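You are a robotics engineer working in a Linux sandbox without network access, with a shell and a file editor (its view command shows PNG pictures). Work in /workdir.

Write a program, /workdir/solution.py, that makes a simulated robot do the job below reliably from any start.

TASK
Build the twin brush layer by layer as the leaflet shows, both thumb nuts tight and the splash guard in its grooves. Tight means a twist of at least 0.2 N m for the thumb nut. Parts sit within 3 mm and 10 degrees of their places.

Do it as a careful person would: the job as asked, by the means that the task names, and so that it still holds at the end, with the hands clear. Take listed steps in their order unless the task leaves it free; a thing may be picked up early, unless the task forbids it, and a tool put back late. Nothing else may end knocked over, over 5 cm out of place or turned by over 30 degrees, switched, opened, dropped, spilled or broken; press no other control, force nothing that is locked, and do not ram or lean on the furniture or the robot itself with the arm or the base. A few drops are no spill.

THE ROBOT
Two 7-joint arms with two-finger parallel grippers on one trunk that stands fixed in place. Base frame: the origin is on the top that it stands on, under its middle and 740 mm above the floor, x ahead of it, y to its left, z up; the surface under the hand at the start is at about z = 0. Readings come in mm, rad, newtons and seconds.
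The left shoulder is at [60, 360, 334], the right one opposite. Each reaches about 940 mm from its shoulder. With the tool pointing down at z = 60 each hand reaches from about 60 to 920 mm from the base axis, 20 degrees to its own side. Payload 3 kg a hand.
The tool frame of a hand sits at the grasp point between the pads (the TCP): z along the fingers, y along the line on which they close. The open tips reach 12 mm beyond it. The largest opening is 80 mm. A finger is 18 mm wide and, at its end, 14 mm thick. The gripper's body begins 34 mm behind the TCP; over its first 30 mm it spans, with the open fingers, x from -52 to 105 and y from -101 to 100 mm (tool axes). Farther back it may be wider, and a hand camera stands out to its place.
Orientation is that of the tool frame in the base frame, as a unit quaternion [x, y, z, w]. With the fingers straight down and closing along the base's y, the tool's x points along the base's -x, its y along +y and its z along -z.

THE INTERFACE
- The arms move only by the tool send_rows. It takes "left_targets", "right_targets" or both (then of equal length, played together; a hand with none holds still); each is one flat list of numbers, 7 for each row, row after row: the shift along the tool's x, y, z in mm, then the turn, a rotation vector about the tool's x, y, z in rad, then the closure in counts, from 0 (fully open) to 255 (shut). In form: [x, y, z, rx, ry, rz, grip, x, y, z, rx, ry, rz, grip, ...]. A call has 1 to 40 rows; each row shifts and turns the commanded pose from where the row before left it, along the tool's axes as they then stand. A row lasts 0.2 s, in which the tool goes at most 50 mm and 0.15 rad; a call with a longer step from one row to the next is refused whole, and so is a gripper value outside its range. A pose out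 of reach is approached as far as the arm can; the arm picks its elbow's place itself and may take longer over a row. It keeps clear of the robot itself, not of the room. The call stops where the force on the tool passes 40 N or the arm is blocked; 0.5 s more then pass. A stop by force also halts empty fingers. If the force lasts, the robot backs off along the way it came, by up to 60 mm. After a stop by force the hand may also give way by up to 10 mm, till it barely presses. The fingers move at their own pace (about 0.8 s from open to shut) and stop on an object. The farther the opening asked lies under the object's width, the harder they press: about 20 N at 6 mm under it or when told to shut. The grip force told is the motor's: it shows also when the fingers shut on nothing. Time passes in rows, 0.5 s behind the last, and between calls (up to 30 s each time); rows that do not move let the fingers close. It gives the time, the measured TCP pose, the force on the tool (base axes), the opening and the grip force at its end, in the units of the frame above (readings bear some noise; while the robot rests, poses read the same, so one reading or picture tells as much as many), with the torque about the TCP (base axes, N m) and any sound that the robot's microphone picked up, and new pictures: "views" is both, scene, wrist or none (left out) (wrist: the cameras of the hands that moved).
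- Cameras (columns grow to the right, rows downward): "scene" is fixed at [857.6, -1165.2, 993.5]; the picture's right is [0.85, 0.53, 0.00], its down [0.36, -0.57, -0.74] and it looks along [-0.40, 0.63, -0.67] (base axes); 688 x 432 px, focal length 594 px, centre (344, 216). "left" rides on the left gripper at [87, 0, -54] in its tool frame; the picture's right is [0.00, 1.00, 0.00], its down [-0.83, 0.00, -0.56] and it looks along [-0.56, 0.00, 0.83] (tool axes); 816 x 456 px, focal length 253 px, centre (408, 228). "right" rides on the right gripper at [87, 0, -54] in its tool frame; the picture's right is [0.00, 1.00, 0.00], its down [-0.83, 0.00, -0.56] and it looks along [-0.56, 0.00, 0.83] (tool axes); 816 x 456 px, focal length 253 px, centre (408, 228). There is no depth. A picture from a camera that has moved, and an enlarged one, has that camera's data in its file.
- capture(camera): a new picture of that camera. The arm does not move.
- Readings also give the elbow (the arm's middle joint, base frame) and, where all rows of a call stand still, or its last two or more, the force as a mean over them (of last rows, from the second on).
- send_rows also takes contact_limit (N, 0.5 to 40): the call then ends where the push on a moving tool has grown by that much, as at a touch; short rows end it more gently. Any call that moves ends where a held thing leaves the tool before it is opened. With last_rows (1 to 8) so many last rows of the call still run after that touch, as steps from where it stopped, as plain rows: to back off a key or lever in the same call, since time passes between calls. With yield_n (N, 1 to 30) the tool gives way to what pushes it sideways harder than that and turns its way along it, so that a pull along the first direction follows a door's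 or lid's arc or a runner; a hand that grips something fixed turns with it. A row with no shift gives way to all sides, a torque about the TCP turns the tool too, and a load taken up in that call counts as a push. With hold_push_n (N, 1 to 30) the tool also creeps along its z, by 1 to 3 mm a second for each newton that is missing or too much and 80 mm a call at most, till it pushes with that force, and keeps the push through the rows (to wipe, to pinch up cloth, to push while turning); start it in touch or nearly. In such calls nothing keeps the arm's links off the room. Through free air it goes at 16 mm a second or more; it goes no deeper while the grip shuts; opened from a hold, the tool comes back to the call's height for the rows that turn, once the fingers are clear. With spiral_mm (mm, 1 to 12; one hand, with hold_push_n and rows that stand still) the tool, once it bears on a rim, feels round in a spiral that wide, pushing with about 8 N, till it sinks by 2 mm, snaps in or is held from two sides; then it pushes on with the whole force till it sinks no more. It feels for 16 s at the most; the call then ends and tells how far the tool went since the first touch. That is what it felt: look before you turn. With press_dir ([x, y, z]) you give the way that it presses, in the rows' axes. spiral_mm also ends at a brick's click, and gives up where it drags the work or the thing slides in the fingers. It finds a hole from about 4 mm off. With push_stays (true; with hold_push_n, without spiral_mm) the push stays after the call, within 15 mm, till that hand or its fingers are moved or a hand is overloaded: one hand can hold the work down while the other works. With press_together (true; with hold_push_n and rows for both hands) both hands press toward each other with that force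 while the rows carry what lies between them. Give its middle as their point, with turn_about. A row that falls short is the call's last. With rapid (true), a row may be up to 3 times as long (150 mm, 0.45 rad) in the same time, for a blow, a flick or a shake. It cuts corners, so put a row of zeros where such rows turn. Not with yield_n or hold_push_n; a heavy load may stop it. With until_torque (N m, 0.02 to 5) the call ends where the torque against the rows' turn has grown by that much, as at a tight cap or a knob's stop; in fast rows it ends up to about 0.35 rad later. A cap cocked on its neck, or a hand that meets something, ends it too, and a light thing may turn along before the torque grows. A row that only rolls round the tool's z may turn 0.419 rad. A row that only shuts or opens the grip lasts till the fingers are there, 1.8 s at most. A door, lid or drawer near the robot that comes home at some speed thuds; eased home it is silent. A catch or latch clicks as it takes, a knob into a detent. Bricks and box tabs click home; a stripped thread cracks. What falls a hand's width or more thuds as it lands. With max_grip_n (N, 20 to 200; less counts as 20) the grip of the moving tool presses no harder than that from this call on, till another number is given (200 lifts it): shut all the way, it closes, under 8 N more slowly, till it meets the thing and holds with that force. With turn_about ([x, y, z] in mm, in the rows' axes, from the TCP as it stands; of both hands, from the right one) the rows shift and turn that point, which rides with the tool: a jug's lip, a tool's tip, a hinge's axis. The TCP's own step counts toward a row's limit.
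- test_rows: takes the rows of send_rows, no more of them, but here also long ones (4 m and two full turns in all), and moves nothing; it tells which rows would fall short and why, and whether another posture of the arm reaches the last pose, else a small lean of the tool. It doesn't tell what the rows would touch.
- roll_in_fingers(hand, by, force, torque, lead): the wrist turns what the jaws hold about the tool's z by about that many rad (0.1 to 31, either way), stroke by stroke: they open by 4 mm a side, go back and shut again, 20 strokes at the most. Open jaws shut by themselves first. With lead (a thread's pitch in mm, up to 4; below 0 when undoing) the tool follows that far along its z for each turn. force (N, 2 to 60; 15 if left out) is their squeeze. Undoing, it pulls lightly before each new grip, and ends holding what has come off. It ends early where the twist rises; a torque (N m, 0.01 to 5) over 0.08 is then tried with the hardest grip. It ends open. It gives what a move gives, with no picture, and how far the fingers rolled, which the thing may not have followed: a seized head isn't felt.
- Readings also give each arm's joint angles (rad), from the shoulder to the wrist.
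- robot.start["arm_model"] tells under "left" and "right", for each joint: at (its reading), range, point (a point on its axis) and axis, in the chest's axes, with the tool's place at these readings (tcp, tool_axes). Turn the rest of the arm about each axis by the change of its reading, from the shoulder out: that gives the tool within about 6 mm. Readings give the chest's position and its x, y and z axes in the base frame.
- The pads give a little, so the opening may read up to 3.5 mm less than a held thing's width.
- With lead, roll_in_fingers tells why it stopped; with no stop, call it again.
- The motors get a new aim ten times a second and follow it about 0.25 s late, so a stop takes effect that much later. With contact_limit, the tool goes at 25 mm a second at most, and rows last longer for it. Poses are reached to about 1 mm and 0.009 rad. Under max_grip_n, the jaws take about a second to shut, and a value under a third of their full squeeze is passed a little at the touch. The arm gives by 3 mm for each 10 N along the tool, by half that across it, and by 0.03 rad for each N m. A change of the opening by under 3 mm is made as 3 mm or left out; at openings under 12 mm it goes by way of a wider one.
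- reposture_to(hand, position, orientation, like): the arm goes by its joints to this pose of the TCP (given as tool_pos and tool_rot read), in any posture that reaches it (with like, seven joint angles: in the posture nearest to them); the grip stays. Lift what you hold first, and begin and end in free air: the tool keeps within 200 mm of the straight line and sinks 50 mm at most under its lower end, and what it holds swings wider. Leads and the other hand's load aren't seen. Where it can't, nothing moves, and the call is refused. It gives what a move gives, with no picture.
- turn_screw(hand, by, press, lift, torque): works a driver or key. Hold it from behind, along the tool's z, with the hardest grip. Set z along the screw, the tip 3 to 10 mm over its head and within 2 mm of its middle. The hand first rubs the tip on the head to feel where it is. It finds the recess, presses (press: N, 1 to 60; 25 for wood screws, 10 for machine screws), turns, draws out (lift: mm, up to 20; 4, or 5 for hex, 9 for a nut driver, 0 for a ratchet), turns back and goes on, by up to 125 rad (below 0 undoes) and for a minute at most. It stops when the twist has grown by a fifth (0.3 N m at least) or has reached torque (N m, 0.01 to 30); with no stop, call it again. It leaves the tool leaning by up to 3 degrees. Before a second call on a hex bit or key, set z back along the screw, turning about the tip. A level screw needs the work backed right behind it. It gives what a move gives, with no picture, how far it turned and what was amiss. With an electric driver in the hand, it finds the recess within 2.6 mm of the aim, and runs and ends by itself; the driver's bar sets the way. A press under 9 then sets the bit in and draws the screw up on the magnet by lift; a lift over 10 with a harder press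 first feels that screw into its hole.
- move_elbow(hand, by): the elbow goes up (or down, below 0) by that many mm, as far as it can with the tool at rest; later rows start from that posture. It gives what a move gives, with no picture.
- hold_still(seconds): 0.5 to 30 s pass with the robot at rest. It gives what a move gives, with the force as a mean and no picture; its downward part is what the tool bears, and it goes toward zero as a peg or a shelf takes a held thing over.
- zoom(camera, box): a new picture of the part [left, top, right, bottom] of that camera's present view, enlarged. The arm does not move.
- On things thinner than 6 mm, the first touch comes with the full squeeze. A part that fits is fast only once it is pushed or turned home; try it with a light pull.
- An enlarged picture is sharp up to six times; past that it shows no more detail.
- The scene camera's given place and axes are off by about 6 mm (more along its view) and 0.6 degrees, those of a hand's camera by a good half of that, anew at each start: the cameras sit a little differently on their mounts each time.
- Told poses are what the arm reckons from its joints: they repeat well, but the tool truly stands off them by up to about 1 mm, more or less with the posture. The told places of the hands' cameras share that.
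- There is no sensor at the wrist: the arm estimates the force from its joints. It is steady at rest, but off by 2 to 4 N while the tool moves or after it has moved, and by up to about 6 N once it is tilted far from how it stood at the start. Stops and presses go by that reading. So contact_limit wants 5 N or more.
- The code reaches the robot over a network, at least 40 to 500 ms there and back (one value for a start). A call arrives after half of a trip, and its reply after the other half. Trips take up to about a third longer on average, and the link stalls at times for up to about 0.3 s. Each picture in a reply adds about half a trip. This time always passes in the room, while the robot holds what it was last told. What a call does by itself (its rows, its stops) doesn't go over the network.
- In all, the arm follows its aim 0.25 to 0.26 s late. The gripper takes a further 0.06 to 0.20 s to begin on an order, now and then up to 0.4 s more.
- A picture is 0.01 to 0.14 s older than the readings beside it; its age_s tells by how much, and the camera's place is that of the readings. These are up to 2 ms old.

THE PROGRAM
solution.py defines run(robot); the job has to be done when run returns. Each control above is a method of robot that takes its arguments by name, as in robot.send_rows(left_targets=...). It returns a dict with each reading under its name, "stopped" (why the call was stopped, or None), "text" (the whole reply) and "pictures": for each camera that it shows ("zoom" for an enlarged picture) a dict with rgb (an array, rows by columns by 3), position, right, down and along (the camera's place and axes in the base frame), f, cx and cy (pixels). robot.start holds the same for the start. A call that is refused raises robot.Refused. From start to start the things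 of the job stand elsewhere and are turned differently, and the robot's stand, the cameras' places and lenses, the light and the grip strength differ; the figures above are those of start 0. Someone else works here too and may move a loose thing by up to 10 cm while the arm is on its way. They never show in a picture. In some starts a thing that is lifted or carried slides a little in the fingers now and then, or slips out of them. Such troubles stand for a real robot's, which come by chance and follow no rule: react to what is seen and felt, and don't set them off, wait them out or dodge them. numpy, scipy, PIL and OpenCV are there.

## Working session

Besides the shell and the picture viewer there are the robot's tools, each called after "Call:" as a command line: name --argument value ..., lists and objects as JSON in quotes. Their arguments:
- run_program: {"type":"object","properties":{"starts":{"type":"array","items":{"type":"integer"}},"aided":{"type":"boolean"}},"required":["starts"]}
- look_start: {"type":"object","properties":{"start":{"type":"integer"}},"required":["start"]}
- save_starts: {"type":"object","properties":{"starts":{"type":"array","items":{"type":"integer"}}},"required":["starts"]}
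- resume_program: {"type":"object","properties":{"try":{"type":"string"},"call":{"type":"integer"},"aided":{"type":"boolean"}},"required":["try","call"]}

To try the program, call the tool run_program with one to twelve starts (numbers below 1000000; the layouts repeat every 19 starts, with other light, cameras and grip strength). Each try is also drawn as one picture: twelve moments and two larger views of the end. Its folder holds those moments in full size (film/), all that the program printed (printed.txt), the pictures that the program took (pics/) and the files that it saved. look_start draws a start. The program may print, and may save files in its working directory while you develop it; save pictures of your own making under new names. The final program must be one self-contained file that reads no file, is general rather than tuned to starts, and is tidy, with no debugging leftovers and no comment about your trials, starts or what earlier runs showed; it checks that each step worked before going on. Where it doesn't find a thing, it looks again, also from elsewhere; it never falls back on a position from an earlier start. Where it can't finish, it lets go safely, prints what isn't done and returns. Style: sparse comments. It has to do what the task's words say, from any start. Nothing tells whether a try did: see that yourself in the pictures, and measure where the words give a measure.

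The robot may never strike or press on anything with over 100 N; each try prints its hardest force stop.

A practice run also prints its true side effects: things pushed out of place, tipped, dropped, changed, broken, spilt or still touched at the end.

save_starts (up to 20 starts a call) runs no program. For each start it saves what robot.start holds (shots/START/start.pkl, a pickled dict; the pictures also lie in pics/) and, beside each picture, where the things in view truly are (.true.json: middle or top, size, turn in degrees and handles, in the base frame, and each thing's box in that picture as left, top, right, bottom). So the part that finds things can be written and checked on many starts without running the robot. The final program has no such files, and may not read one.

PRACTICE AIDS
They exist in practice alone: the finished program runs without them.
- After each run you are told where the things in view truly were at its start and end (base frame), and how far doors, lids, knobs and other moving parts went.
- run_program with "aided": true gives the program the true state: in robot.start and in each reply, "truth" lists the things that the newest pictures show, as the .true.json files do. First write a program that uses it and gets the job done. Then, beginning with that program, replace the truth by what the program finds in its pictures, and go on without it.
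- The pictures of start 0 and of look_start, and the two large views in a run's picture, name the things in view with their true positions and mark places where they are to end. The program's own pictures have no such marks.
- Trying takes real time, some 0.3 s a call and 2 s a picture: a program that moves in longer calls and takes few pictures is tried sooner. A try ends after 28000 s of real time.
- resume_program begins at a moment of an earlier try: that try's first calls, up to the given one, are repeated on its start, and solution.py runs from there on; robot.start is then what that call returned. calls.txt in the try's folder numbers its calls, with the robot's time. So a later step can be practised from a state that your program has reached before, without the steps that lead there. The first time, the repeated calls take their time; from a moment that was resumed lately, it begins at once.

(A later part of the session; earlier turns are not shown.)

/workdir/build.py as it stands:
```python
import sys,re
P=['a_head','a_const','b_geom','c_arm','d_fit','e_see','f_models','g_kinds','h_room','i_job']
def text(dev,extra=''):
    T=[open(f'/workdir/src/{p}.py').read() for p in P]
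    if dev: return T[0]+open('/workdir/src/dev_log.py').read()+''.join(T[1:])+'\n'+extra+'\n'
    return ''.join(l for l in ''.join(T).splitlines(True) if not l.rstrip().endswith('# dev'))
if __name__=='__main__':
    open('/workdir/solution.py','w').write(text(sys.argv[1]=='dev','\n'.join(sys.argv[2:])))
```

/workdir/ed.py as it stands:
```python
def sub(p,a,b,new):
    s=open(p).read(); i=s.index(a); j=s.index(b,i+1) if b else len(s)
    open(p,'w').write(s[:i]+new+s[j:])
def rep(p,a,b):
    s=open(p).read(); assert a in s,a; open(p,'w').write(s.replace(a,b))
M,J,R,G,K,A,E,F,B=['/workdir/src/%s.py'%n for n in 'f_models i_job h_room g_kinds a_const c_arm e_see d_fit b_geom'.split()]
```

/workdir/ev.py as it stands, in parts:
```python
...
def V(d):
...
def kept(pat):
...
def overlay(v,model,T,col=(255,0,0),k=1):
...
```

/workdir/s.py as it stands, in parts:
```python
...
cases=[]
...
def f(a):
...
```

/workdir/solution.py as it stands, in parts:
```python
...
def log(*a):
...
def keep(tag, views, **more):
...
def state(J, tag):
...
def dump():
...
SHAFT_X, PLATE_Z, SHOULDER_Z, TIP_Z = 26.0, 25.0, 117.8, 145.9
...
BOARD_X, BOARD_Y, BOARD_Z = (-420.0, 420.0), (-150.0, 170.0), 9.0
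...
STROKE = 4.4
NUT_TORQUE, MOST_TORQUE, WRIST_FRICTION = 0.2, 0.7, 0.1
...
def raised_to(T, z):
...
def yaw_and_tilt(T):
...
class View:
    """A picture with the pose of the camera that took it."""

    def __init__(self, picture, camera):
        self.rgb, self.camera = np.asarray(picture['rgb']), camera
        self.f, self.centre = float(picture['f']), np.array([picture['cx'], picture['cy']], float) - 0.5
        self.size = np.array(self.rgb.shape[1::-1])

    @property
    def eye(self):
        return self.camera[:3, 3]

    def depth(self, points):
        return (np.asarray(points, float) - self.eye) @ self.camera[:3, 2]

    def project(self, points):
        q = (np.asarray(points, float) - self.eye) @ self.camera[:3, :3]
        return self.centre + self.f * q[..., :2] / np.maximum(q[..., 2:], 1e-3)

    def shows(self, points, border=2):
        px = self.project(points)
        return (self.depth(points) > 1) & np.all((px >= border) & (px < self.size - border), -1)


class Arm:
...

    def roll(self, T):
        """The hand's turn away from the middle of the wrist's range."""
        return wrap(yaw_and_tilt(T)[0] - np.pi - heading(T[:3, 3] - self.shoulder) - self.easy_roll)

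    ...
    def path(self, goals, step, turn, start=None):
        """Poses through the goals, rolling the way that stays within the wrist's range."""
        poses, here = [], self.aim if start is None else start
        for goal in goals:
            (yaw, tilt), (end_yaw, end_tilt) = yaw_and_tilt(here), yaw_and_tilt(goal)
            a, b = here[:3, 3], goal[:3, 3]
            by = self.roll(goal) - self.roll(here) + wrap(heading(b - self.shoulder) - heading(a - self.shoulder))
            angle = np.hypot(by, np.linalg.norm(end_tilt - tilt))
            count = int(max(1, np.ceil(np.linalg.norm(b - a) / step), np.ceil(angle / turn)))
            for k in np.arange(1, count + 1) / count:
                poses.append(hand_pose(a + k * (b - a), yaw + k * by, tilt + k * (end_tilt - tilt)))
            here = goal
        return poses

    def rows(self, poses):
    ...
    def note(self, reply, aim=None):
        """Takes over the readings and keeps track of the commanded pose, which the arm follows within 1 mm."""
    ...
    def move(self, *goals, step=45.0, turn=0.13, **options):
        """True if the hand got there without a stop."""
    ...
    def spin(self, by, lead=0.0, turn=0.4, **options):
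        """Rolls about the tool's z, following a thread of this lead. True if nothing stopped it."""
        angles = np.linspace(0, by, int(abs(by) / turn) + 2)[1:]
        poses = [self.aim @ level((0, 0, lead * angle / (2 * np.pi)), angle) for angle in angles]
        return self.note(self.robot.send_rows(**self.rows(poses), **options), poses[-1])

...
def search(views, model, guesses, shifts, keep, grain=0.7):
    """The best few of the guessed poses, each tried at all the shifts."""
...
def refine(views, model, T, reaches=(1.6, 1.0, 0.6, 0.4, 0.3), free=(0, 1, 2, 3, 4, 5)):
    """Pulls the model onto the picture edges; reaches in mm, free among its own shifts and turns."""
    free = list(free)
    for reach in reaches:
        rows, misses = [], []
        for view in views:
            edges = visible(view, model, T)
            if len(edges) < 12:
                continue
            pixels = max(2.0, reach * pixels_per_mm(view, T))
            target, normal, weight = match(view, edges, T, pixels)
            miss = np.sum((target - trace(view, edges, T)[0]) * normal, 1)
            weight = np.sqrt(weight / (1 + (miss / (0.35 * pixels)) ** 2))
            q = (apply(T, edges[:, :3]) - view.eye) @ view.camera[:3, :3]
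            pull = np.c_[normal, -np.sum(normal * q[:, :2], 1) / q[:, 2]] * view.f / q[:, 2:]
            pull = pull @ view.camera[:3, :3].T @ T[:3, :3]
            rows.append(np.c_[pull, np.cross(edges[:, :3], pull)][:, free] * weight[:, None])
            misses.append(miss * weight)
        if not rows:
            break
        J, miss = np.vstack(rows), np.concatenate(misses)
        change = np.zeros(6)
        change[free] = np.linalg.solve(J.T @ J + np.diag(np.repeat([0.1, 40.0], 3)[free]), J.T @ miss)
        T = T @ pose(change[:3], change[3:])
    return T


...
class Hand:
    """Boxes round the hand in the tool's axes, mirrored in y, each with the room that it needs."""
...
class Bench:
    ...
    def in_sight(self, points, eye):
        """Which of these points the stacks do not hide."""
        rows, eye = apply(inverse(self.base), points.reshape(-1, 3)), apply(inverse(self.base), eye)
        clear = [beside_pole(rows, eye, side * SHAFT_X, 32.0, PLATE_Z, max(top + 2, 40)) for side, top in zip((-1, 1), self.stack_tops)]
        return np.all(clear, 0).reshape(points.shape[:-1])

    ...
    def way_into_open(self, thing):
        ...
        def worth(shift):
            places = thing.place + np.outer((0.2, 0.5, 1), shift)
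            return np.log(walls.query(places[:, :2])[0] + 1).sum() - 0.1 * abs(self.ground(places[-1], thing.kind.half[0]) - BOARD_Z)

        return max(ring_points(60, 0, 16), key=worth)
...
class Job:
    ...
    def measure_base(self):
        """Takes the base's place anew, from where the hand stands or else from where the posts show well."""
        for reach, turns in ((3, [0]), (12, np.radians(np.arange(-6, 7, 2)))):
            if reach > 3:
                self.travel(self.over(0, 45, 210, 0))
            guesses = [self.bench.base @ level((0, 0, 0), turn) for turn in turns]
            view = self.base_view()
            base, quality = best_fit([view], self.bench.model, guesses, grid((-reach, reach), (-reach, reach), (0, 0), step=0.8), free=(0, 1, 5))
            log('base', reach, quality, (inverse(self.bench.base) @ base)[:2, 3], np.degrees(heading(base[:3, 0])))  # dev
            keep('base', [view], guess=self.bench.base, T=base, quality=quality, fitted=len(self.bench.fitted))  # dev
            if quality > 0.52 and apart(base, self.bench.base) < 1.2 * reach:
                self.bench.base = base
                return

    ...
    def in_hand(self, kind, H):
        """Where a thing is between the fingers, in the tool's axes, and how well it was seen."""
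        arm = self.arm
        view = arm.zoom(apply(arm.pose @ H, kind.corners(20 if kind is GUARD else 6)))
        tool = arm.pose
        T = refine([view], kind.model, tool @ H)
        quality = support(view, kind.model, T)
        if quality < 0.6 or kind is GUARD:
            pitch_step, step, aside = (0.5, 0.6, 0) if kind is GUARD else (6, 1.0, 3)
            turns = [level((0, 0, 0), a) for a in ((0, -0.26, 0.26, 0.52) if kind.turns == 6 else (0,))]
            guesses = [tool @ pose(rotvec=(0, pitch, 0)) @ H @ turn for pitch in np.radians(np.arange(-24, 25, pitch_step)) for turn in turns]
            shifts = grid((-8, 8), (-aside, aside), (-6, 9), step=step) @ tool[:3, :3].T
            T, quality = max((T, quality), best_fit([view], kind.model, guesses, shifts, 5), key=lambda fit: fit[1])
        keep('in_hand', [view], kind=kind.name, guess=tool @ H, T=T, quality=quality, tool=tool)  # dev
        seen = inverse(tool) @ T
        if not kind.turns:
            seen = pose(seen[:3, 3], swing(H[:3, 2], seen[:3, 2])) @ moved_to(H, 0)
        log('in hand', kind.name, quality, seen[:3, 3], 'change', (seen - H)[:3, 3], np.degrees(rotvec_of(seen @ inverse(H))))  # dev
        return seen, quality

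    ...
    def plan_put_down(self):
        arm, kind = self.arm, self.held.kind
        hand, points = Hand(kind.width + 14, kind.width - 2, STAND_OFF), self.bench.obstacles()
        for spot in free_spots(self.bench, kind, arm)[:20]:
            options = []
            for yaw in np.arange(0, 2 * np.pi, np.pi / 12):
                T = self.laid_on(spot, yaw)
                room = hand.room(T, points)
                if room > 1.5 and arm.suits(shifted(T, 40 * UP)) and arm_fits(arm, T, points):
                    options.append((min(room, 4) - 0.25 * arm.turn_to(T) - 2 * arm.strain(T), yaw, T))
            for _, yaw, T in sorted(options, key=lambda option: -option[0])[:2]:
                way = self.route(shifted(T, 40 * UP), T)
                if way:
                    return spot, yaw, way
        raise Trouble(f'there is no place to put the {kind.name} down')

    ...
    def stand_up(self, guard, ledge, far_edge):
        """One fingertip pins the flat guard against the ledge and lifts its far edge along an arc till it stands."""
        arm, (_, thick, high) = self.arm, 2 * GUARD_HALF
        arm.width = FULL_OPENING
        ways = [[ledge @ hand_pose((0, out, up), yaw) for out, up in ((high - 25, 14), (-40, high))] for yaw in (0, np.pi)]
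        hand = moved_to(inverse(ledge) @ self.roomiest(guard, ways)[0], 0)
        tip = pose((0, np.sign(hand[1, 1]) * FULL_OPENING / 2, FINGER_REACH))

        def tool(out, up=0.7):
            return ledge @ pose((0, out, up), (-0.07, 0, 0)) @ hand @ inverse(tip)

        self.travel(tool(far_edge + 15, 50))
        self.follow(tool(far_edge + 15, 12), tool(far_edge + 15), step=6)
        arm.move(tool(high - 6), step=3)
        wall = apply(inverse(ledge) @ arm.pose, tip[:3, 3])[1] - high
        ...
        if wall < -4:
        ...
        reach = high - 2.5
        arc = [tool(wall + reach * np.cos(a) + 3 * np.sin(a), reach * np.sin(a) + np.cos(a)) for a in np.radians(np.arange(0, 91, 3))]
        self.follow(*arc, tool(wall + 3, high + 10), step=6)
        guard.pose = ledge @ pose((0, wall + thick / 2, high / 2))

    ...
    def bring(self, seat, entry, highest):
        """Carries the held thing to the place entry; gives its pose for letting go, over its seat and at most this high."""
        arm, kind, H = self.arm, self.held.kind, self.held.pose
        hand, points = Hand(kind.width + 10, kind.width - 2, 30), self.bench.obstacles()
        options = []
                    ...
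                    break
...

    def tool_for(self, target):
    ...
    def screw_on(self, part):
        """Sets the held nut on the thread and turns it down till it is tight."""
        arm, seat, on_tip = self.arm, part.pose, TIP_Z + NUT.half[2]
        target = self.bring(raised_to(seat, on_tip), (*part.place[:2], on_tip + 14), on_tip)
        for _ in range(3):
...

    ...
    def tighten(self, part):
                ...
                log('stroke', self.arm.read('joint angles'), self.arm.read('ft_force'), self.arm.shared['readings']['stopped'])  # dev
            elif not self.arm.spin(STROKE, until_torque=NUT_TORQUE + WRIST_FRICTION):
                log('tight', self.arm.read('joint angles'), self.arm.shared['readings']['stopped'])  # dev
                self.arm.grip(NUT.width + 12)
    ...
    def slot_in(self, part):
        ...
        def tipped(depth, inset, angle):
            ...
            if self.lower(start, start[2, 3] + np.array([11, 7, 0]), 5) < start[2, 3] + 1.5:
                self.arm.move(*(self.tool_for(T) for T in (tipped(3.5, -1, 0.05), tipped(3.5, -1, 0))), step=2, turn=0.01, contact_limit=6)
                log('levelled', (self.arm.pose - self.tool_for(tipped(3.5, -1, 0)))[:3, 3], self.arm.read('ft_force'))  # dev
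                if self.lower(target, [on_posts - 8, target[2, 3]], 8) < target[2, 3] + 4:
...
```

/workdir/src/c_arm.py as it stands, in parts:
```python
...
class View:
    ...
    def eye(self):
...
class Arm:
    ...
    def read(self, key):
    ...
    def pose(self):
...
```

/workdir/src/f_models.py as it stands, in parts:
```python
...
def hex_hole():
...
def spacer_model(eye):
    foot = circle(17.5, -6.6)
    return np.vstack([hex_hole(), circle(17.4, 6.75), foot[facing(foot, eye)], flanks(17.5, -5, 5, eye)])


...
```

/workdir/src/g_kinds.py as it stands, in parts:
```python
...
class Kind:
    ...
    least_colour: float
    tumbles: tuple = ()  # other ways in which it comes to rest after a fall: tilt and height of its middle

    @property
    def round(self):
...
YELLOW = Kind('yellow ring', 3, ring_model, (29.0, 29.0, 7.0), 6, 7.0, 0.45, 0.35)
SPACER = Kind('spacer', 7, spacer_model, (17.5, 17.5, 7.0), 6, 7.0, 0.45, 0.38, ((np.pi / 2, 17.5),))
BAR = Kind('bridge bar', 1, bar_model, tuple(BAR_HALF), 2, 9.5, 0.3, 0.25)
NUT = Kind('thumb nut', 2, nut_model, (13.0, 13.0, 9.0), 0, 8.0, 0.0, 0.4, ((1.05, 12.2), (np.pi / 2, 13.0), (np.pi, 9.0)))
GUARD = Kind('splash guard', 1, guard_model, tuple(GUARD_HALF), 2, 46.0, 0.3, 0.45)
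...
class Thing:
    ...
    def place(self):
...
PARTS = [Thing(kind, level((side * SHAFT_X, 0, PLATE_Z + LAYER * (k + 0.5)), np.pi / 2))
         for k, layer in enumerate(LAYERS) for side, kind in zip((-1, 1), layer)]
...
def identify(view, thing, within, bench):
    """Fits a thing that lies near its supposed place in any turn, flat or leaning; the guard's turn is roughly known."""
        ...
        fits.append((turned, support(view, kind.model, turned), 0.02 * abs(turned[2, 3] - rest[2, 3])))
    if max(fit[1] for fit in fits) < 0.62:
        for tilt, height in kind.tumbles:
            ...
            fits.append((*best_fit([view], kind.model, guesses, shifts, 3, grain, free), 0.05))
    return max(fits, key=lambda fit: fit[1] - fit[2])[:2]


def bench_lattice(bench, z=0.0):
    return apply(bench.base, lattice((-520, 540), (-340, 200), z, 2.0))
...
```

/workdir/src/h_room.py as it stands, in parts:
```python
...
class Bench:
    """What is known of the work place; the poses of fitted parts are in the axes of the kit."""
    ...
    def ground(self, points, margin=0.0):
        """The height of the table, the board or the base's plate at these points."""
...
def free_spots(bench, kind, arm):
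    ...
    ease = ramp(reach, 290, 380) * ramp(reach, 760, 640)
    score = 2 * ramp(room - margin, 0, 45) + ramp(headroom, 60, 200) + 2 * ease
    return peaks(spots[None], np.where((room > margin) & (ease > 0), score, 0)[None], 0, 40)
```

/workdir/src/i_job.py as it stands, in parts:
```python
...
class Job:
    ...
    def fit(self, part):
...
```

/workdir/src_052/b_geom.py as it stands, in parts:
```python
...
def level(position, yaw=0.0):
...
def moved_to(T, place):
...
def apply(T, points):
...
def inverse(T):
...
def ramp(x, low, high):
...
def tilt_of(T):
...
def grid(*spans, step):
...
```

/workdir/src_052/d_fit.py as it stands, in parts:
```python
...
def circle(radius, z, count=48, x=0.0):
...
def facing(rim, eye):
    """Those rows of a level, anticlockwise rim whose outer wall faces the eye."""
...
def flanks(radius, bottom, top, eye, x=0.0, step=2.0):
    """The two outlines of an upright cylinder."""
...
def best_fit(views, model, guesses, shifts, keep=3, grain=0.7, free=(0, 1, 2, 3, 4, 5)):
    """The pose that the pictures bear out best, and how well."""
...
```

```bash
cd /workdir; cat > s2.py <<'E'
exec(open('s.py').read().split('def f(a)')[0])
ims=[]
for i in (21,30,31,34,35,36):
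    k=cases[i]; v=V(k['views'][0]); place=k['guess'][:3,3]; fits=[]
    shifts=grid((-16,16),(-16,16),(0,0),step=1.2)
    for tilt in range(30,150,10):
        middle=(*place[:2],bench.ground(place)+13)
        g=[level(middle,w)@pose(rotvec=(0,np.radians(tilt),0)) for w in np.radians(np.arange(0,360,10))]
        fits.append(best_fit([v],nut_model,g,shifts,3,1.0))
    T,q=max(fits,key=lambda f:f[1]); print(i,round(q,2),np.degrees(tilt_of(T)).round(),T[:3,3].round(1),apply(inverse(T),v.eye).round())
    ims.append(cv2.resize(overlay(v,nut_model,T),(544,304)))
cv2.imwrite('v/nut.png',np.vstack([np.hstack(ims[i:i+3]) for i in range(0,len(ims),3)])[...,::-1])
E
python3 s2.py
```

```text
39
21 0.39 51.0 [ 497.2 -484.8   21.8] [-57.  -9. 137.]
30 0.85 42.0 [ 627.9 -330.2   21. ] [-35.  61. 141.]
31 0.81 42.0 [ 628.3 -329.9   21. ] [ 34.   8. 159.]
34 0.84 43.0 [ 552.1 -350.3   22. ] [-109.  -82.   80.]
35 0.83 43.0 [ 552.1 -349.9   22.2] [-110.  -80.   80.]
36 0.84 43.0 [ 551.9 -349.9   21.4] [-99. -92.  79.]
```

View /workdir/v/nut.png

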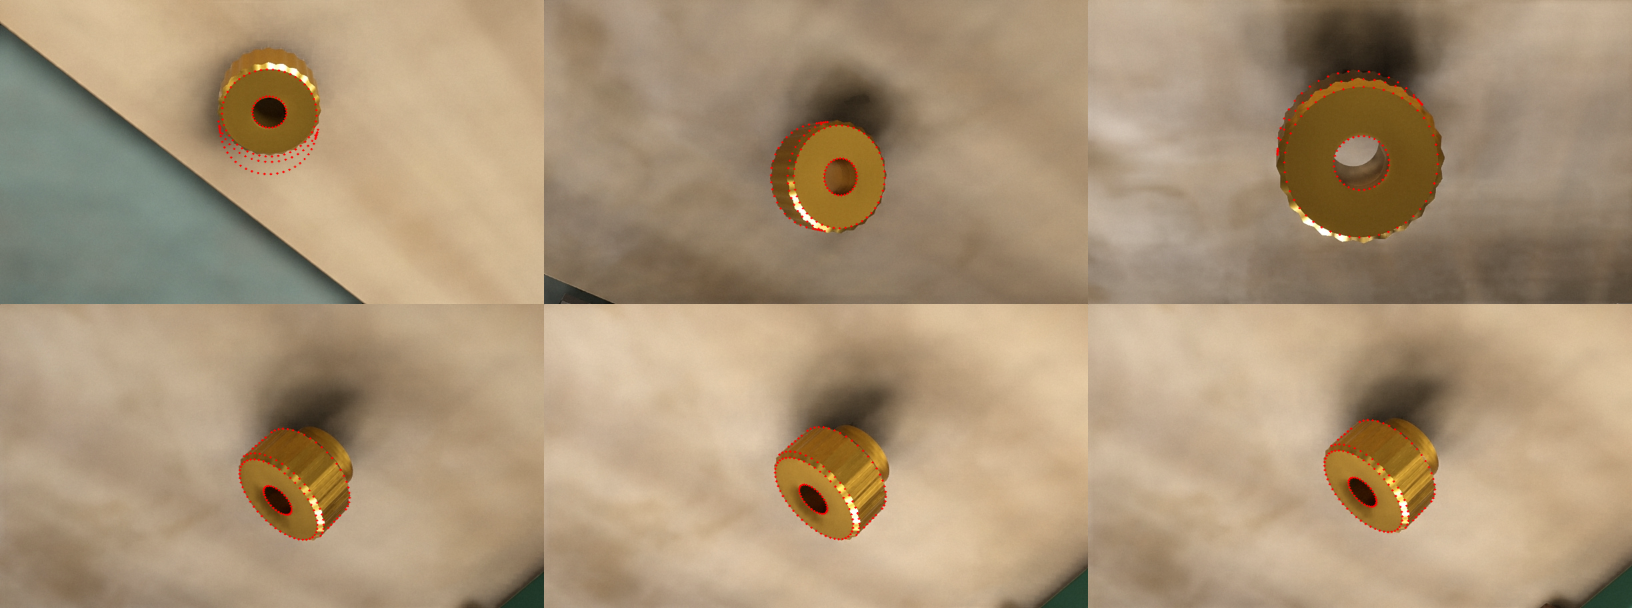

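```bash
cd /workdir; cat > s.py <<'E'
from ed import *
rep(G,"    tumbles: tuple = ()  # other ways in which it comes to rest after a fall: tilt and height of its middle\n","    most_tilt: int = 0   # in degrees, at which it may come to rest after a fall\n")
rep(G,", ((np.pi / 2, 17.5),))",", 90)")
rep(G,", ((1.05, 12.2), (np.pi / 2, 13.0), (np.pi, 9.0)))",", 180)")
sub(G,"    if max(fit[1] for fit in fits) < 0.62:","    return max(fits, key=lambda fit: fit[1] - fit[2])",'''    if kind.most_tilt and max(fit[1] for fit in fits) < 0.62:
        fits.append((*fit_tumbled(view, thing, within, yaws, bench.ground(thing.place)), 0.05))
''')
rep(G,"def bench_lattice",'''def fit_tumbled(view, thing, within, yaws, ground):
    kind, guesses = thing.kind, []
    for tilt, way, yaw in itertools.product(range(30, kind.most_tilt + 1, 15), range(0, 360, 10), yaws):
        turn = pose(rotvec=Rotation.from_euler('ZYZ', (way, tilt, yaw), degrees=True).as_rotvec())
        height = max(kind.half[2], kind.half[0] * np.sin(np.radians(tilt)))
        guesses.append(moved_to(turn, np.array([*thing.place[:2], ground + height])))
    return best_fit([view], kind.model, guesses, grid((-within, within), (-within, within), (0, 0), step=1.3), 6, 1.1)


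def bench_lattice''')
rep(M,'''    foot = circle(17.5, -6.6)
    return np.vstack([hex_hole(), circle(17.4, 6.75), foot[facing(foot, eye)], flanks(17.5, -5, 5, eye)])
''','''    rim, foot = circle(17.4, 6.75), circle(17.5, -6.6)
    near = facing(foot, eye)
    top = [hex_hole(), rim] if eye[2] > 0.25 * np.linalg.norm(eye) else [rim[near]]
    return np.vstack([*top, foot[near], flanks(17.5, -5, 5, eye)])
''')
rep(R,"+ ramp(headroom, 60, 200) + 2 * ease","+ ramp(headroom, 60, 200) + 2 * ease + 0.7 * (bench.ground(spots, -70) > 0)")
E
python3 s.py; cat > s2.py <<'E'
from ev import *
import time
from multiprocessing import Pool
S=pickle.load(open('runs/052_start54/states.pkl','rb'))[-1]; bench=Bench(S['base'],[],list(PARTS[:16]),[],[])
cases=[k for name,ks in kept('05[2-5]_start54') for k in ks if k['tag']=='examine' and k['kind']=='thumb nut' and (np.degrees(tilt_of(k['T']))>20 or k['quality']<0.6)]
emp=[k for k in cases if k['quality']<0.27]
def f(a):
    k,kind=a; t0=time.time()
    T,q=identify(V(k['views'][0]),Thing(kind,k['guess']),16,bench)
    return '%d/%d>%d/%d(%.0fs)'%(k['quality']*100,np.degrees(tilt_of(k['T'])),q*100,np.degrees(tilt_of(T)),time.time()-t0)
with Pool(2) as p:
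    print(' '.join(p.map(f,[(k,NUT) for k in cases])))
    print('spacer on empty',' '.join(p.map(f,[(k,SPACER) for k in emp[:8]])))
E
OMP_NUM_THREADS=1 OPENBLAS_NUM_THREADS=1 python3 s2.py
```

```text
39/0>81/179(3s) 45/10>82/179(3s) 38/0>76/179(3s) 41/0>81/179(3s) 40/0>79/179(3s) 38/0>78/179(3s) 39/0>79/179(3s) 40/0>78/179(3s) 39/0>76/179(3s) 39/0>77/178(3s) 40/3>78/179(3s) 72/179>79/179(3s) 76/179>76/179(0s) 26/54>31/49(3s) 77/179>77/179(3s) 75/179>75/179(0s) 85/60>86/60(3s) 83/60>83/60(3s) 76/61>76/61(0s) 77/179>78/179(3s) 69/178>69/178(0s) 16/0>16/0(3s) 82/62>83/62(3s) 74/179>76/179(3s) 73/179>73/179(0s) 17/90>21/107(3s) 77/62>79/63(3s) 75/89>75/89(3s) 82/89>81/89(0s) 76/178>76/178(3s) 55/177>56/177(3s) 69/179>69/179(0s) 82/178>79/178(4s) 65/178>65/178(0s) 21/65>17/117(3s) 74/179>75/179(3s) 74/179>74/179(0s) 79/179>79/179(3s) 72/179>72/179(0s) 81/59>80/59(3s) 77/60>77/60(0s) 77/59>78/59(3s) 84/60>84/60(0s) 82/179>82/179(3s) 58/177>56/177(3s) 78/179>78/179(0s) 81/59>80/59(3s) 80/60>80/60(0s) 78/60>80/60(3s) 82/60>82/60(0s) 79/60>82/60(3s) 79/60>79/60(0s) 77/178>77/178(3s) 64/178>64/178(0s) 72/179>73/179(0s) 77/59>77/59(3s) 84/60>84/60(0s) 84/60>85/60(3s) 78/60>78/60(0s) 79/179>78/178(3s) 57/178>59/178(3s) 68/179>68/179(0s) 36/50>34/46(3s) 83/60>83/60(3s) 74/60>74/60(0s) 84/90>84/90(3s) 69/89>71/89(0s) 84/60>83/60(3s) 74/60>75/60(0s) 78/179>82/179(3s) 69/179>69/179(0s) 24/71>24/71(3s) 76/178>78/179(3s) 69/179>69/179(0s) 20/67>20/68(3s) 79/179>81/179(3s) 68/179>68/179(0s) 20/67>21/112(3s) 77/178>78/179(3s) 76/179>77/179(0s) 20/67>21/67(3s) 77/179>79/179(3s) 76/179>76/179(0s) 17/62>22/67(3s) 70/60>74/59(3s) 93/58>72/57(0s) 58/44>84/41(3s) 63/48>61/47(3s) 83/59>82/59(3s) 86/59>86/58(0s) 29/177>83/42(3s) 30/89>82/42(3s) 29/59>83/42(3s) 29/62>82/42(3s) 35/25>83/42(3s)
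spacer on empty 26/54>16/90(4s) 16/0>18/82(4s) 17/90>12/62(5s) 21/65>15/60(5s) 24/71>40/71(5s) 20/67>40/68(5s) 20/67>39/67(4s) 20/67>40/67(4s)
```

```bash
cd /workdir; (echo "SEED, DROPS, KIND, LEANS = 3, 16, NUT, (0.7, 1.1)"; cat x/flip2.py) > x/t.py; python3 resume.py 052_start54 16 x/t.py; python3 resume.py 052_start54 list x | sed -n 10,15p
```

```text
resume at call 640 STEP thumb nut [ 26.   0. 141.]
9 313 STEP spacer [26.  0. 88.]
10 337 STEP spacer [-26.   0. 102.]
11 361 STEP yellow ring [ 26.   0. 102.]
12 385 STEP blue ring [-26.   0. 116.]
13 425 STEP spacer [ 26.   0. 116.]
14 449 STEP bridge bar [  0.    0.  127.5]
```

Call:
resume_program --try "052_start54" --call 640

```text
start 54: the program ran to its end; ended at 2040 s after 1022 calls; force stops 0; side effects: none; picture: runs/056_start54/film.png
truly, at the start (base frame, mm): blue brush ring middle [216.0, -262.0, 14.0], turned -146.0 degrees; spacer middle [549.0, -174.0, 16.0], turned 59.0 degrees; yellow brush ring middle [412.0, -388.0, 16.0], turned 47.0 degrees; spacer middle [437.0, -62.0, 16.0], turned 107.0 degrees; blue brush ring middle [339.0, -134.0, 16.0], turned -23.0 degrees; spacer middle [648.0, -355.0, 16.0], turned 157.0 degrees; yellow brush ring middle [571.0, -314.0, 16.0], turned 177.0 degrees; spacer middle [310.0, 57.0, 16.0], turned -48.0 degrees; blue brush ring middle [104.0, -164.0, 11.0], turned -149.0 degrees; spacer middle [484.0, -119.0, 16.0], turned -179.0 degrees; yellow brush ring middle [440.0, -496.0, 12.0], turned 60.0 degrees; spacer middle [136.0, -27.0, 16.0], turned 60.0 degrees; blue brush ring middle [206.0, -62.0, 16.0], turned 91.0 degrees; spacer middle [623.0, -558.0, 16.0], turned -137.0 degrees; bridge bar middle [357.0, -322.0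, 21.0], turned -45.0 degrees; splash guard middle [283.0, 35.0, 59.0], turned -45.0 degrees
truly, at the end (base frame, mm): blue brush ring middle [409.0, -233.0, 116.0], turned -167.0 degrees; spacer middle [409.0, -232.0, 74.0], turned 71.0 degrees; yellow brush ring middle [446.0, -269.0, 74.0], turned 74.0 degrees; spacer middle [409.0, -232.0, 102.0], turned 74.0 degrees; blue brush ring middle [409.0, -232.0, 32.0], turned -46.0 degrees; spacer middle [409.0, -232.0, 46.0], turned -166.0 degrees; yellow brush ring middle [446.0, -270.0, 46.0], turned -167.0 degrees; spacer middle [445.0, -270.0, 116.0], turned -166.0 degrees; blue brush ring middle [409.0, -232.0, 88.0], turned 134.0 degrees; spacer middle [445.0, -269.0, 88.0], turned 134.0 degrees; yellow brush ring middle [445.0, -269.0, 102.0], turned 134.0 degrees; spacer middle [446.0, -269.0, 60.0], turned 14.0 degrees; blue brush ring middle [409.0, -232.0, 60.0], turned 74.0 degrees; bridge bar middle [427.0, -252.0, 127.0], turned -47.0 degrees; splash guard middle [283.0, 35.0, 59.0], turned -45.0 degrees; thumb nut middle [409.0, -232.0, 141.0], turned -84.0 degrees
Trouble: the thumb nut is no longer where it was seen.
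Trouble: dropped.
Trouble: the thumb nut is no longer where it was seen.
Trouble: dropped.
Trouble: dropped.
Trouble: the thumb nut is no longer where it was seen.
Trouble: dropped.
Trouble: dropped.
Trouble: dropped.
Trouble: dropped.
Trouble: dropped.
Trouble: dropped.
Trouble: dropped.
Trouble: dropped.
Trouble: dropped.
Trouble: dropped.
Trouble: the thumb nut left the fingers.
Trouble: dropped.
Trouble: dropped.
Trouble: dropped.
Not fitted: thumb nut, splash guard.
```

```bash
cd /workdir; grep -E "^DROP|^HELD|ANOMALY|TEST|^grasp|DRAW|NOT ARR|STOPPED" runs/056_start54/log.txt | awk '/^DROP/{printf "\nD%s:",$2} /^grasp/{for(i=1;i<=NF;i++) if($i=="rel") printf " %d",$(i+1)} /^HELD/{printf " held"} /ANOMALY|TEST|DRAW|NOT ARR|STOPPED/{printf " [%s]",($0~/thud/?"thud":substr($0,1,120))}'; echo; (echo "SEED, DROPS, KIND, LEANS = 4, 16, SPACER, (0.75, 1.15)"; cat x/flip2.py) > x/t.py; python3 resume.py 052_start54 13 x/t.py
```

```text
 -145 0
D0: -135 0 held
D1: -135 0 held
D2: -135 0 held
D3: 33 0 held
D4: 65 0 held [thud]
D5: 0 held
D6: -16 0 held
D7: -16 0 held
D8: -16 0 held
D9: 33 0 held
D10: 40 0 held
D11: 65 0 held [NOT ARRIVED [[621.0, -597.0, 95.0]] [594.4 -556.0 95.1] [-0.7 0.6 0.6 2.0 -1.0 1.1 -1.2] stopped in row 9 (right hand): ] [TEST MOVE the thumb nut left the fingers] 72 0 [NOT ARRIVED [[551.0, -482.0, 97.0]] [551.5 -481.3 97.4] [-0.7 0.3 0.4 2.4 -0.3 0.5 -1.1] stopped in row 3 (right hand): ] -16 0 held
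D13: -16 0 held
D14: 65 0 held [NOT ARRIVED [[628.0, -359.0, 97.0]] [589.7 -420.8 97.8] [-0.6 0.5 0.4 2.1 0.3 0.8 -1.8] stopped in row 5 (right hand): t] [TEST MOVE the thumb nut left the fingers] 0 held
resume at call 425 STEP spacer [ 26.   0. 116.]
```

Call:
resume_program --try "052_start54" --call 425

```text
start 54: the program ran to its end; ended at 1285 s after 627 calls; force stops 0; side effects: none; picture: runs/057_start54/film.png
truly, at the start (base frame, mm): blue brush ring middle [216.0, -262.0, 14.0], turned -146.0 degrees; spacer middle [549.0, -174.0, 16.0], turned 59.0 degrees; yellow brush ring middle [412.0, -388.0, 16.0], turned 47.0 degrees; spacer middle [437.0, -62.0, 16.0], turned 107.0 degrees; blue brush ring middle [339.0, -134.0, 16.0], turned -23.0 degrees; spacer middle [648.0, -355.0, 16.0], turned 157.0 degrees; yellow brush ring middle [571.0, -314.0, 16.0], turned 177.0 degrees; spacer middle [310.0, 57.0, 16.0], turned -48.0 degrees; blue brush ring middle [104.0, -164.0, 11.0], turned -149.0 degrees; spacer middle [484.0, -119.0, 16.0], turned -179.0 degrees; yellow brush ring middle [440.0, -496.0, 12.0], turned 60.0 degrees; spacer middle [136.0, -27.0, 16.0], turned 60.0 degrees; blue brush ring middle [206.0, -62.0, 16.0], turned 91.0 degrees; spacer middle [623.0, -558.0, 16.0], turned -137.0 degrees; bridge bar middle [357.0, -322.0, 21.0], turned -45.0 degrees; splash guard middle [283.0, 35.0, 59.0], turned -45.0 degrees
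truly, at the end (base frame, mm): blue brush ring middle [409.0, -233.0, 116.0], turned -165.0 degrees; spacer middle [409.0, -233.0, 74.0], turned 72.0 degrees; yellow brush ring middle [447.0, -269.0, 74.0], turned 76.0 degrees; spacer middle [409.0, -233.0, 102.0], turned 75.0 degrees; blue brush ring middle [409.0, -233.0, 32.0], turned -45.0 degrees; spacer middle [409.0, -233.0, 46.0], turned -165.0 degrees; yellow brush ring middle [447.0, -269.0, 46.0], turned -166.0 degrees; spacer middle [688.0, -467.0, 16.0], turned 170.0 degrees; blue brush ring middle [409.0, -232.0, 88.0], turned 135.0 degrees; spacer middle [446.0, -269.0, 88.0], turned 135.0 degrees; yellow brush ring middle [446.0, -269.0, 102.0], turned 135.0 degrees; spacer middle [446.0, -269.0, 60.0], turned 15.0 degrees; blue brush ring middle [409.0, -233.0, 60.0], turned 75.0 degrees; spacer middle [446.0, -270.0, 32.0], turned -104.0 degrees; bridge bar middle [585.0, -451.0, 14.0], turned -60.0 degrees; splash guard middle [283.0, 35.0, 59.0], turned -45.0 degrees
Trouble: dropped.
Trouble: dropped.
Trouble: dropped.
Trouble: dropped.
Trouble: dropped.
Trouble: dropped.
Trouble: dropped.
Trouble: dropped.
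Trouble: dropped.
Trouble: dropped.
Trouble: dropped.
Trouble: dropped.
Trouble: dropped.
Trouble: dropped.
Trouble: dropped.
Trouble: dropped.
Not fitted: spacer, bridge bar, thumb nut, thumb nut, splash guard.
```

```bash
cd /workdir; grep -E "^DROP|^HELD|ANOMALY|TEST|^grasp|DRAW|NOT ARR|STOPPED|^examine spacer|BLOCK" runs/057_start54/log.txt | awk '/^DROP/{printf "\nD%s:",$2} /^examine/{printf " e%s/%d",$3,$NF} /^grasp/{for(i=1;i<=NF;i++) if($i=="rel") printf " g%d",$(i+1)} /^HELD/{printf " held"} /ANOMALY|TEST|DRAW|NOT ARR|STOPPED|BLOCK/{printf " [%s]",($0~/thud/?"thud":substr($0,1,120))}'; echo; cp -r src src_057; grep -h -B3 -A3 "ANOMALY" runs/052_start5[27]/log.txt | grep -v "^   stage" | cut -c1-330 | grep -B3 -A3 "passed"
```

```text
 e0.78/0 g25
D0: e0.84/0 g0 held
D1: e0.81/0 g0 held [NOT ARRIVED [[603.0, -549.0, 100.0]] [646.1 -363.4 93.0] [0.6 0.6 -0.6 2.0 0.6 0.7 -1.7] stopped in row 1 (right hand): ] [TEST MOVE the spacer left the fingers] e0.80/0 g0 held
D3: e0.78/0 g8 held
D4: e0.79/0 g-16 e0.83/0 g0 held
D5: e0.83/0 g0 held
D6: e0.83/0 g0 held
D7: e0.81/0 g0 held
D8: e0.81/0 g0 held
D9: e0.84/0 g0 held
D10: e0.81/0 g0 held
D11: e0.83/0 g0 held [thud]
D12: e0.90/0 g50 e0.74/0 g0 held
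D13: e0.80/0 g0 held
D14: e0.84/0 g0 held
D15: e0.83/0 g0 held
stroke [0.8 -0.1 -0.6 2.7 -0.1 0.5 1.4] [-0.3 -1.9 -2.2] None
on base thumb nut 0.74 [-0.0 0.1 0.7]
regrip [-0.6 -0.0 0.5] [1.5 -0.3 -1.3 2.7 -0.6 0.6 -2.7] 24.90 [31.3] [-1.5 -0.3 -0.3]
ANOMALY call 716 send_rows t 897.40 [445.5, -269.5, 150.4] [1.138, -0.152, -0.955, 2.735, -0.257, 0.508, -0.867] stops so far: 1, the hardest at 40 N / stopped in row 7 (right hand): the force on the tool passed its limit at 40 N (the readings are from after the stop); the commanded pose is now the measured one
stroke [1.1 -0.2 -1.0 2.7 -0.3 0.5 -0.9] [-2.9 1.3 -0.2] stopped in row 7 (right hand): the force on the tool passed its limit at 40 N (the readings are from after the stop); the commanded pose is now the measured one
on base thumb nut 0.78 [0.2 0.5 0.9]
regrip [0.3 0.2 -0.0] [1.5 -0.3 -1.3 2.7 -0.6 0.6 -2.8] 25.10 [31.0] [-1.9 0.9 -0.3]
--
--
stroke [-0.3 -0.1 0.6 2.7 0.1 0.5 1.4] [-0.7 -1.2 0.2] None
on base thumb nut 0.74 [-0.2 0.5 0.1]
regrip [-0.2 -0.2 -0.6] [0.1 -0.1 0.2 2.7 0.0 0.5 -2.9] 24.90 [25.6] [-0.8 -1.8 1.1]
ANOMALY call 723 send_rows t 917.60 [445.3, -269.3, 149.6] [-0.225, -0.099, 0.475, 2.738, 0.099, 0.492, -0.019] stops so far: 1, the hardest at 40 N / stopped in row 10 (right hand): the force on the tool passed its limit at 40 N (the readings are from after the stop); the commanded pose is now the measured one
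tight [-0.2 -0.1 0.5 2.7 0.1 0.5 -0.0] stopped in row 10 (right hand): the force on the tool passed its limit at 40 N (the readings are from after the stop); the commanded pose is now the measured one
on base thumb nut 0.76 [-0.1 -0.0 0.7]
base 3 0.77 [-0.2 0.4] -45.79
```

```bash
cd /workdir; for d in runs/052_start*; do echo -n "${d##*start}: "; grep -E "^on base thumb|^stroke|^tight|^regrip" $d/log.txt | awk '/^on base/{h=$NF; sub(/\]/,"",h)} /^regrip/{f=$(NF-3)} /^stroke|^tight/{s="-"; if($0~/torque grew/)s="T"; if($0~/force on/)s="F"; r=""; if(match($0,/row [0-9]+/)) r=substr($0,RSTART+4,RLENGTH-4); if(h+0<1.6) printf "%s%s%s ",h,s,r; if($1=="tight") printf "%s| ",f}'; echo; done
```

```text
52: 1.1- 0.0- -0.5- -0.4- -0.3T5 [31.5]| 1.3- 0.7F7 0.9- 0.7T5 [31.1]| 
53: 0.8- -0.2- -0.4- -0.5T4 [33.9]| 0.6- 0.3- 0.1- 0.1T2 [34.3]| 
54: 1.3- 0.3- -0.2- -0.3- -0.4T3 [22.1]| 
55: 1.3- 0.4- -0.5- -0.4- -0.2T5 [25.3]| 1.5- 0.2- -0.3- -0.3- -0.4T6 [24.5]| 
56: 0.3- -0.2- 0.2- 0.4T2 [38.0]| 1.1- -0.0T4 0.2- 0.1T7 [38.0]| 
57: 1.5- 0.8- 0.2- 0.2T3 [26.1]| 0.9- 0.1- -0.3- 0.1F10 [25.6]| 
58: 0.6- -0.1- -0.0- -0.1T2 [31.8]| 1.4- 0.6- -0.0- -0.3- -0.2T4 [32.0]| 
59: 0.9- 0.1- 0.1- -0.2T3 [36.8]| 0.9- 0.3- 0.3- 0.0T4 [36.8]| 
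60: 0.4- 0.1- 0.4T4 [29.0]| 0.7- -0.2- 0.0- 0.1T4 [29.5]| 
61: 0.9- 0.1- 0.1- 0.2T2 [44.7]| 0.9- 0.2T5 0.1T7 0.2T7 [45.0]| 
62: 0.9- 0.2- -0.0- 0.2T6 [26.9]| 1.0- 0.1- 0.4- 0.3T3 [26.6]| 
63: 0.7- 0.1- 0.1- 0.0T3 [41.4]| 1.0- 0.2- 0.3- 0.4T3 [40.9]| 
```

```bash
cd /workdir; cat > s.py <<'E'
from ed import *
rep(A,'''    def roll(self, T):''','''    @property
    def stopped_by_torque(self):
        return 'torque' in (self.shared['readings']['stopped'] or '')

    def roll(self, T):''')
rep(J,'''            elif not self.arm.spin(STROKE, until_torque=NUT_TORQUE + WRIST_FRICTION):
''','''                continue
            self.arm.spin(STROKE, until_torque=NUT_TORQUE + WRIST_FRICTION)
            if self.arm.stopped_by_torque:
''')
rep(A,'''        """Rolls about the tool's z, following a thread of this lead. True if nothing stopped it."""''','''        """Rolls about the tool's z, following a thread of this lead."""''')
rep(A,"        return self.note(self.robot.send_rows(**self.rows(poses), **options), poses[-1])","        self.note(self.robot.send_rows(**self.rows(poses), **options), poses[-1])")
E
python3 s.py; grep -n "spin(" src/[a-i]_*.py; python3 build.py final; python3 - <<'E'
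import ast,re,collections
s=open('/workdir/solution.py').read(); t=ast.parse(s)
names=collections.Counter(re.findall(r'[A-Za-z_][A-Za-z_0-9]*',s))
for n in ast.walk(t):
    if isinstance(n,(ast.FunctionDef,ast.ClassDef)) and names[n.name]<2: print('unused',n.name)
    if isinstance(n,ast.Name) and isinstance(n.ctx,ast.Store) and names[n.id]<2: print('unused var',n.id,n.lineno)
    if isinstance(n,ast.alias) and names[(n.asname or n.name)]<2: print('unused import',n.name)
for f in ast.walk(t):
    if isinstance(f,ast.FunctionDef):
        st={n.id for n in ast.walk(f) if isinstance(n,ast.Name) and isinstance(n.ctx,ast.Store)}|{a.arg for a in f.args.args}
        ld={n.id for n in ast.walk(f) if isinstance(n,ast.Name) and isinstance(n.ctx,ast.Load)}
        if st-ld-{'_','self'}: print(f.name,st-ld-{'_','self'})
print(len(s.splitlines()),max(map(len,s.splitlines())), [w for w in ('log(','keep(','open(','state(','dump(','truth') if re.search(r'(?<![\w.])'+re.escape(w),s)])
print([ (i+1,len(l)) for i,l in enumerate(s.splitlines()) if len(l)>132])
E
grep -n "#" solution.py | grep -v -- "-----"
```

```text
src/c_arm.py:153:    def spin(self, by, lead=0.0, turn=0.4, **options):
src/c_arm.py:161:        self.spin(to + self.wrist_sense * (self.wrist_middle - self.read('joint angles')[6]))
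src/i_job.py:577:                self.arm.spin(STROKE, THREAD_LEAD * (heights[-1] > 1), until_torque=MOST_TORQUE)
src/i_job.py:580:            self.arm.spin(STROKE, until_torque=NUT_TORQUE + WRIST_FRICTION)
unused var end_yaw 233
search {'score'}
path {'end_yaw'}
bring {'H'}
screw_on {'arm'}
1748 145 []
[(896, 136), (940, 133), (1193, 145), (1256, 142), (1519, 134), (1646, 139)]
24:# The kit, in the axes of its base: x from the left shaft to the right one, y towards the guard, z from the table.
33:CORRIDOR = 130.0  # from the guard's holder to the middle of the gap between it and the base
335:# A model is a function of the eye's place (in the thing's axes) that gives rows [point, tangent] of its visible edges.
667:    # Seen edge-on, only its corners tell where it is within its own plane.
682:    turns: int           # in how many turns about its axis it fits; 0 for any
683:    grip_z: float        # height of the grasp point over its middle
684:    most_lean: float     # of the hand against its axis, if it is to be fitted from that grasp
686:    most_tilt: int = 0   # in degrees, at which it may come to rest after a fall
726:# The leaflet: what goes on the left and on the right shaft, from the bottom up, and all parts on their seats in order.
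751:    # Seen along its axis, its tilt hardly shows; so the ways in which it can rest there get the benefit of the doubt.
875:    phantoms: list       # things that a closer look did not bear out
876:    misses: list         # poses at which gripping failed
877:    holder: np.ndarray = None  # where the guard stood in its holder
927:        rim = half - 2 * (kind.model is ring_model)  # the bristles are thinner than the hub
1008:    final: bool          # whether the thing can be measured and fitted as it is then held
1073:    # Where the hand looks over the board from: x, y, z and the camera's side, in the axes of the kit.
1081:        self.held = None  # its pose is in the tool's axes
```

```bash
cd /workdir; for n in 896 940 1193 1256 1519 1646; do sed -n ${n}p solution.py; done; cat > s.py <<'E'
from ed import *
rep(A,"(yaw, tilt), (end_yaw, end_tilt) = yaw_and_tilt(here), yaw_and_tilt(goal)","(yaw, tilt), end_tilt = yaw_and_tilt(here), yaw_and_tilt(goal)[1]")
rep(J,"arm, kind, H = self.arm, self.held.kind, self.held.pose\n        hand, points = Hand(kind.width + 10","arm, kind = self.arm, self.held.kind\n        hand, points = Hand(kind.width + 10")
rep(J,"arm, seat, on_tip = self.arm, part.pose, TIP_Z + NUT.half[2]\n        target = self.bring(raised_to(seat, on_tip)","on_tip = TIP_Z + NUT.half[2]\n        target = self.bring(raised_to(part.pose, on_tip)")
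rep(R,"PLATE_Z, max(top + 2, 40)) for side, top in","PLATE_Z, max(top + 2, 40))\n                 for side, top in")
rep(R,'''            return np.log(walls.query(places[:, :2])[0] + 1).sum() - 0.1 * abs(self.ground(places[-1], thing.kind.half[0]) - BOARD_Z)
''','''            off_level = abs(self.ground(places[-1], thing.kind.half[0]) - BOARD_Z)
            return np.log(walls.query(places[:, :2])[0] + 1).sum() - 0.1 * off_level
''')
rep(J,'''            base, quality = best_fit([view], self.bench.model, guesses, grid((-reach, reach), (-reach, reach), (0, 0), step=0.8), free=(0, 1, 5))
''','''            shifts = grid((-reach, reach), (-reach, reach), (0, 0), step=0.8)
            base, quality = best_fit([view], self.bench.model, guesses, shifts, free=(0, 1, 5))
''')
rep(J,'''            guesses = [tool @ pose(rotvec=(0, pitch, 0)) @ H @ turn for pitch in np.radians(np.arange(-24, 25, pitch_step)) for turn in turns]
''','''            pitches = np.radians(np.arange(-24, 25, pitch_step))
            guesses = [tool @ pose(rotvec=(0, pitch, 0)) @ H @ turn for pitch in pitches for turn in turns]
''')
rep(J,"reach * np.sin(a) + np.cos(a)) for a in np.radians(np.arange(0, 91, 3))]","reach * np.sin(a) + np.cos(a))\n               for a in np.radians(np.arange(0, 91, 3))]")
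rep(J,'''                self.arm.move(*(self.tool_for(T) for T in (tipped(3.5, -1, 0.05), tipped(3.5, -1, 0))), step=2, turn=0.01, contact_limit=6)
''','''                levelling = [self.tool_for(tipped(3.5, -1, angle)) for angle in (0.05, 0)]
                self.arm.move(*levelling, step=2, turn=0.01, contact_limit=6)
''')
E
python3 s.py; python3 build.py final; python3 -c "import ast;s=open('solution.py').read();ast.parse(s);print(max(map(len,s.splitlines())))"; python3 -m pyflakes solution.py 2>&1 | head; sed -n '/def tighten/,/def slot_in/p;/^def run/,$p' solution.py; rm -rf src_058; cp -r src src_058; md5sum solution.py
```

```text
        clear = [beside_pole(rows, eye, side * SHAFT_X, 32.0, PLATE_Z, max(top + 2, 40)) for side, top in zip((-1, 1), self.stack_tops)]
            return np.log(walls.query(places[:, :2])[0] + 1).sum() - 0.1 * abs(self.ground(places[-1], thing.kind.half[0]) - BOARD_Z)
            base, quality = best_fit([view], self.bench.model, guesses, grid((-reach, reach), (-reach, reach), (0, 0), step=0.8), free=(0, 1, 5))
            guesses = [tool @ pose(rotvec=(0, pitch, 0)) @ H @ turn for pitch in np.radians(np.arange(-24, 25, pitch_step)) for turn in turns]
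        arc = [tool(wall + reach * np.cos(a) + 3 * np.sin(a), reach * np.sin(a) + np.cos(a)) for a in np.radians(np.arange(0, 91, 3))]
                self.arm.move(*(self.tool_for(T) for T in (tipped(3.5, -1, 0.05), tipped(3.5, -1, 0))), step=2, turn=0.01, contact_limit=6)
131
python3.13: No module named pyflakes
    def tighten(self, part):
        """Turns the nut till it sinks no more, well past the twist asked, then feels whether it resists."""
        heights = []
        for _ in range(20):
            heights.append(self.regrip_nut(part))
            if len(heights) < 4 or heights[-1] > 2 or heights[-4] - heights[-1] > 1.3:
                self.arm.spin(STROKE, THREAD_LEAD * (heights[-1] > 1), until_torque=MOST_TORQUE)
                continue
            self.arm.spin(STROKE, until_torque=NUT_TORQUE + WRIST_FRICTION)
            if self.arm.stopped_by_torque:
                self.arm.grip(NUT.width + 12)
                return
        raise Trouble('the thumb nut does not get tight')

    def slot_in(self, part):
def run(robot):
    job = Job(robot)
    try:
        job.build()
    except Exception as trouble:
        print(f'Giving up: {trouble}.')
    job.finish()
58fd0ca440eaf4853c342e6cc50ca628  solution.py
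```

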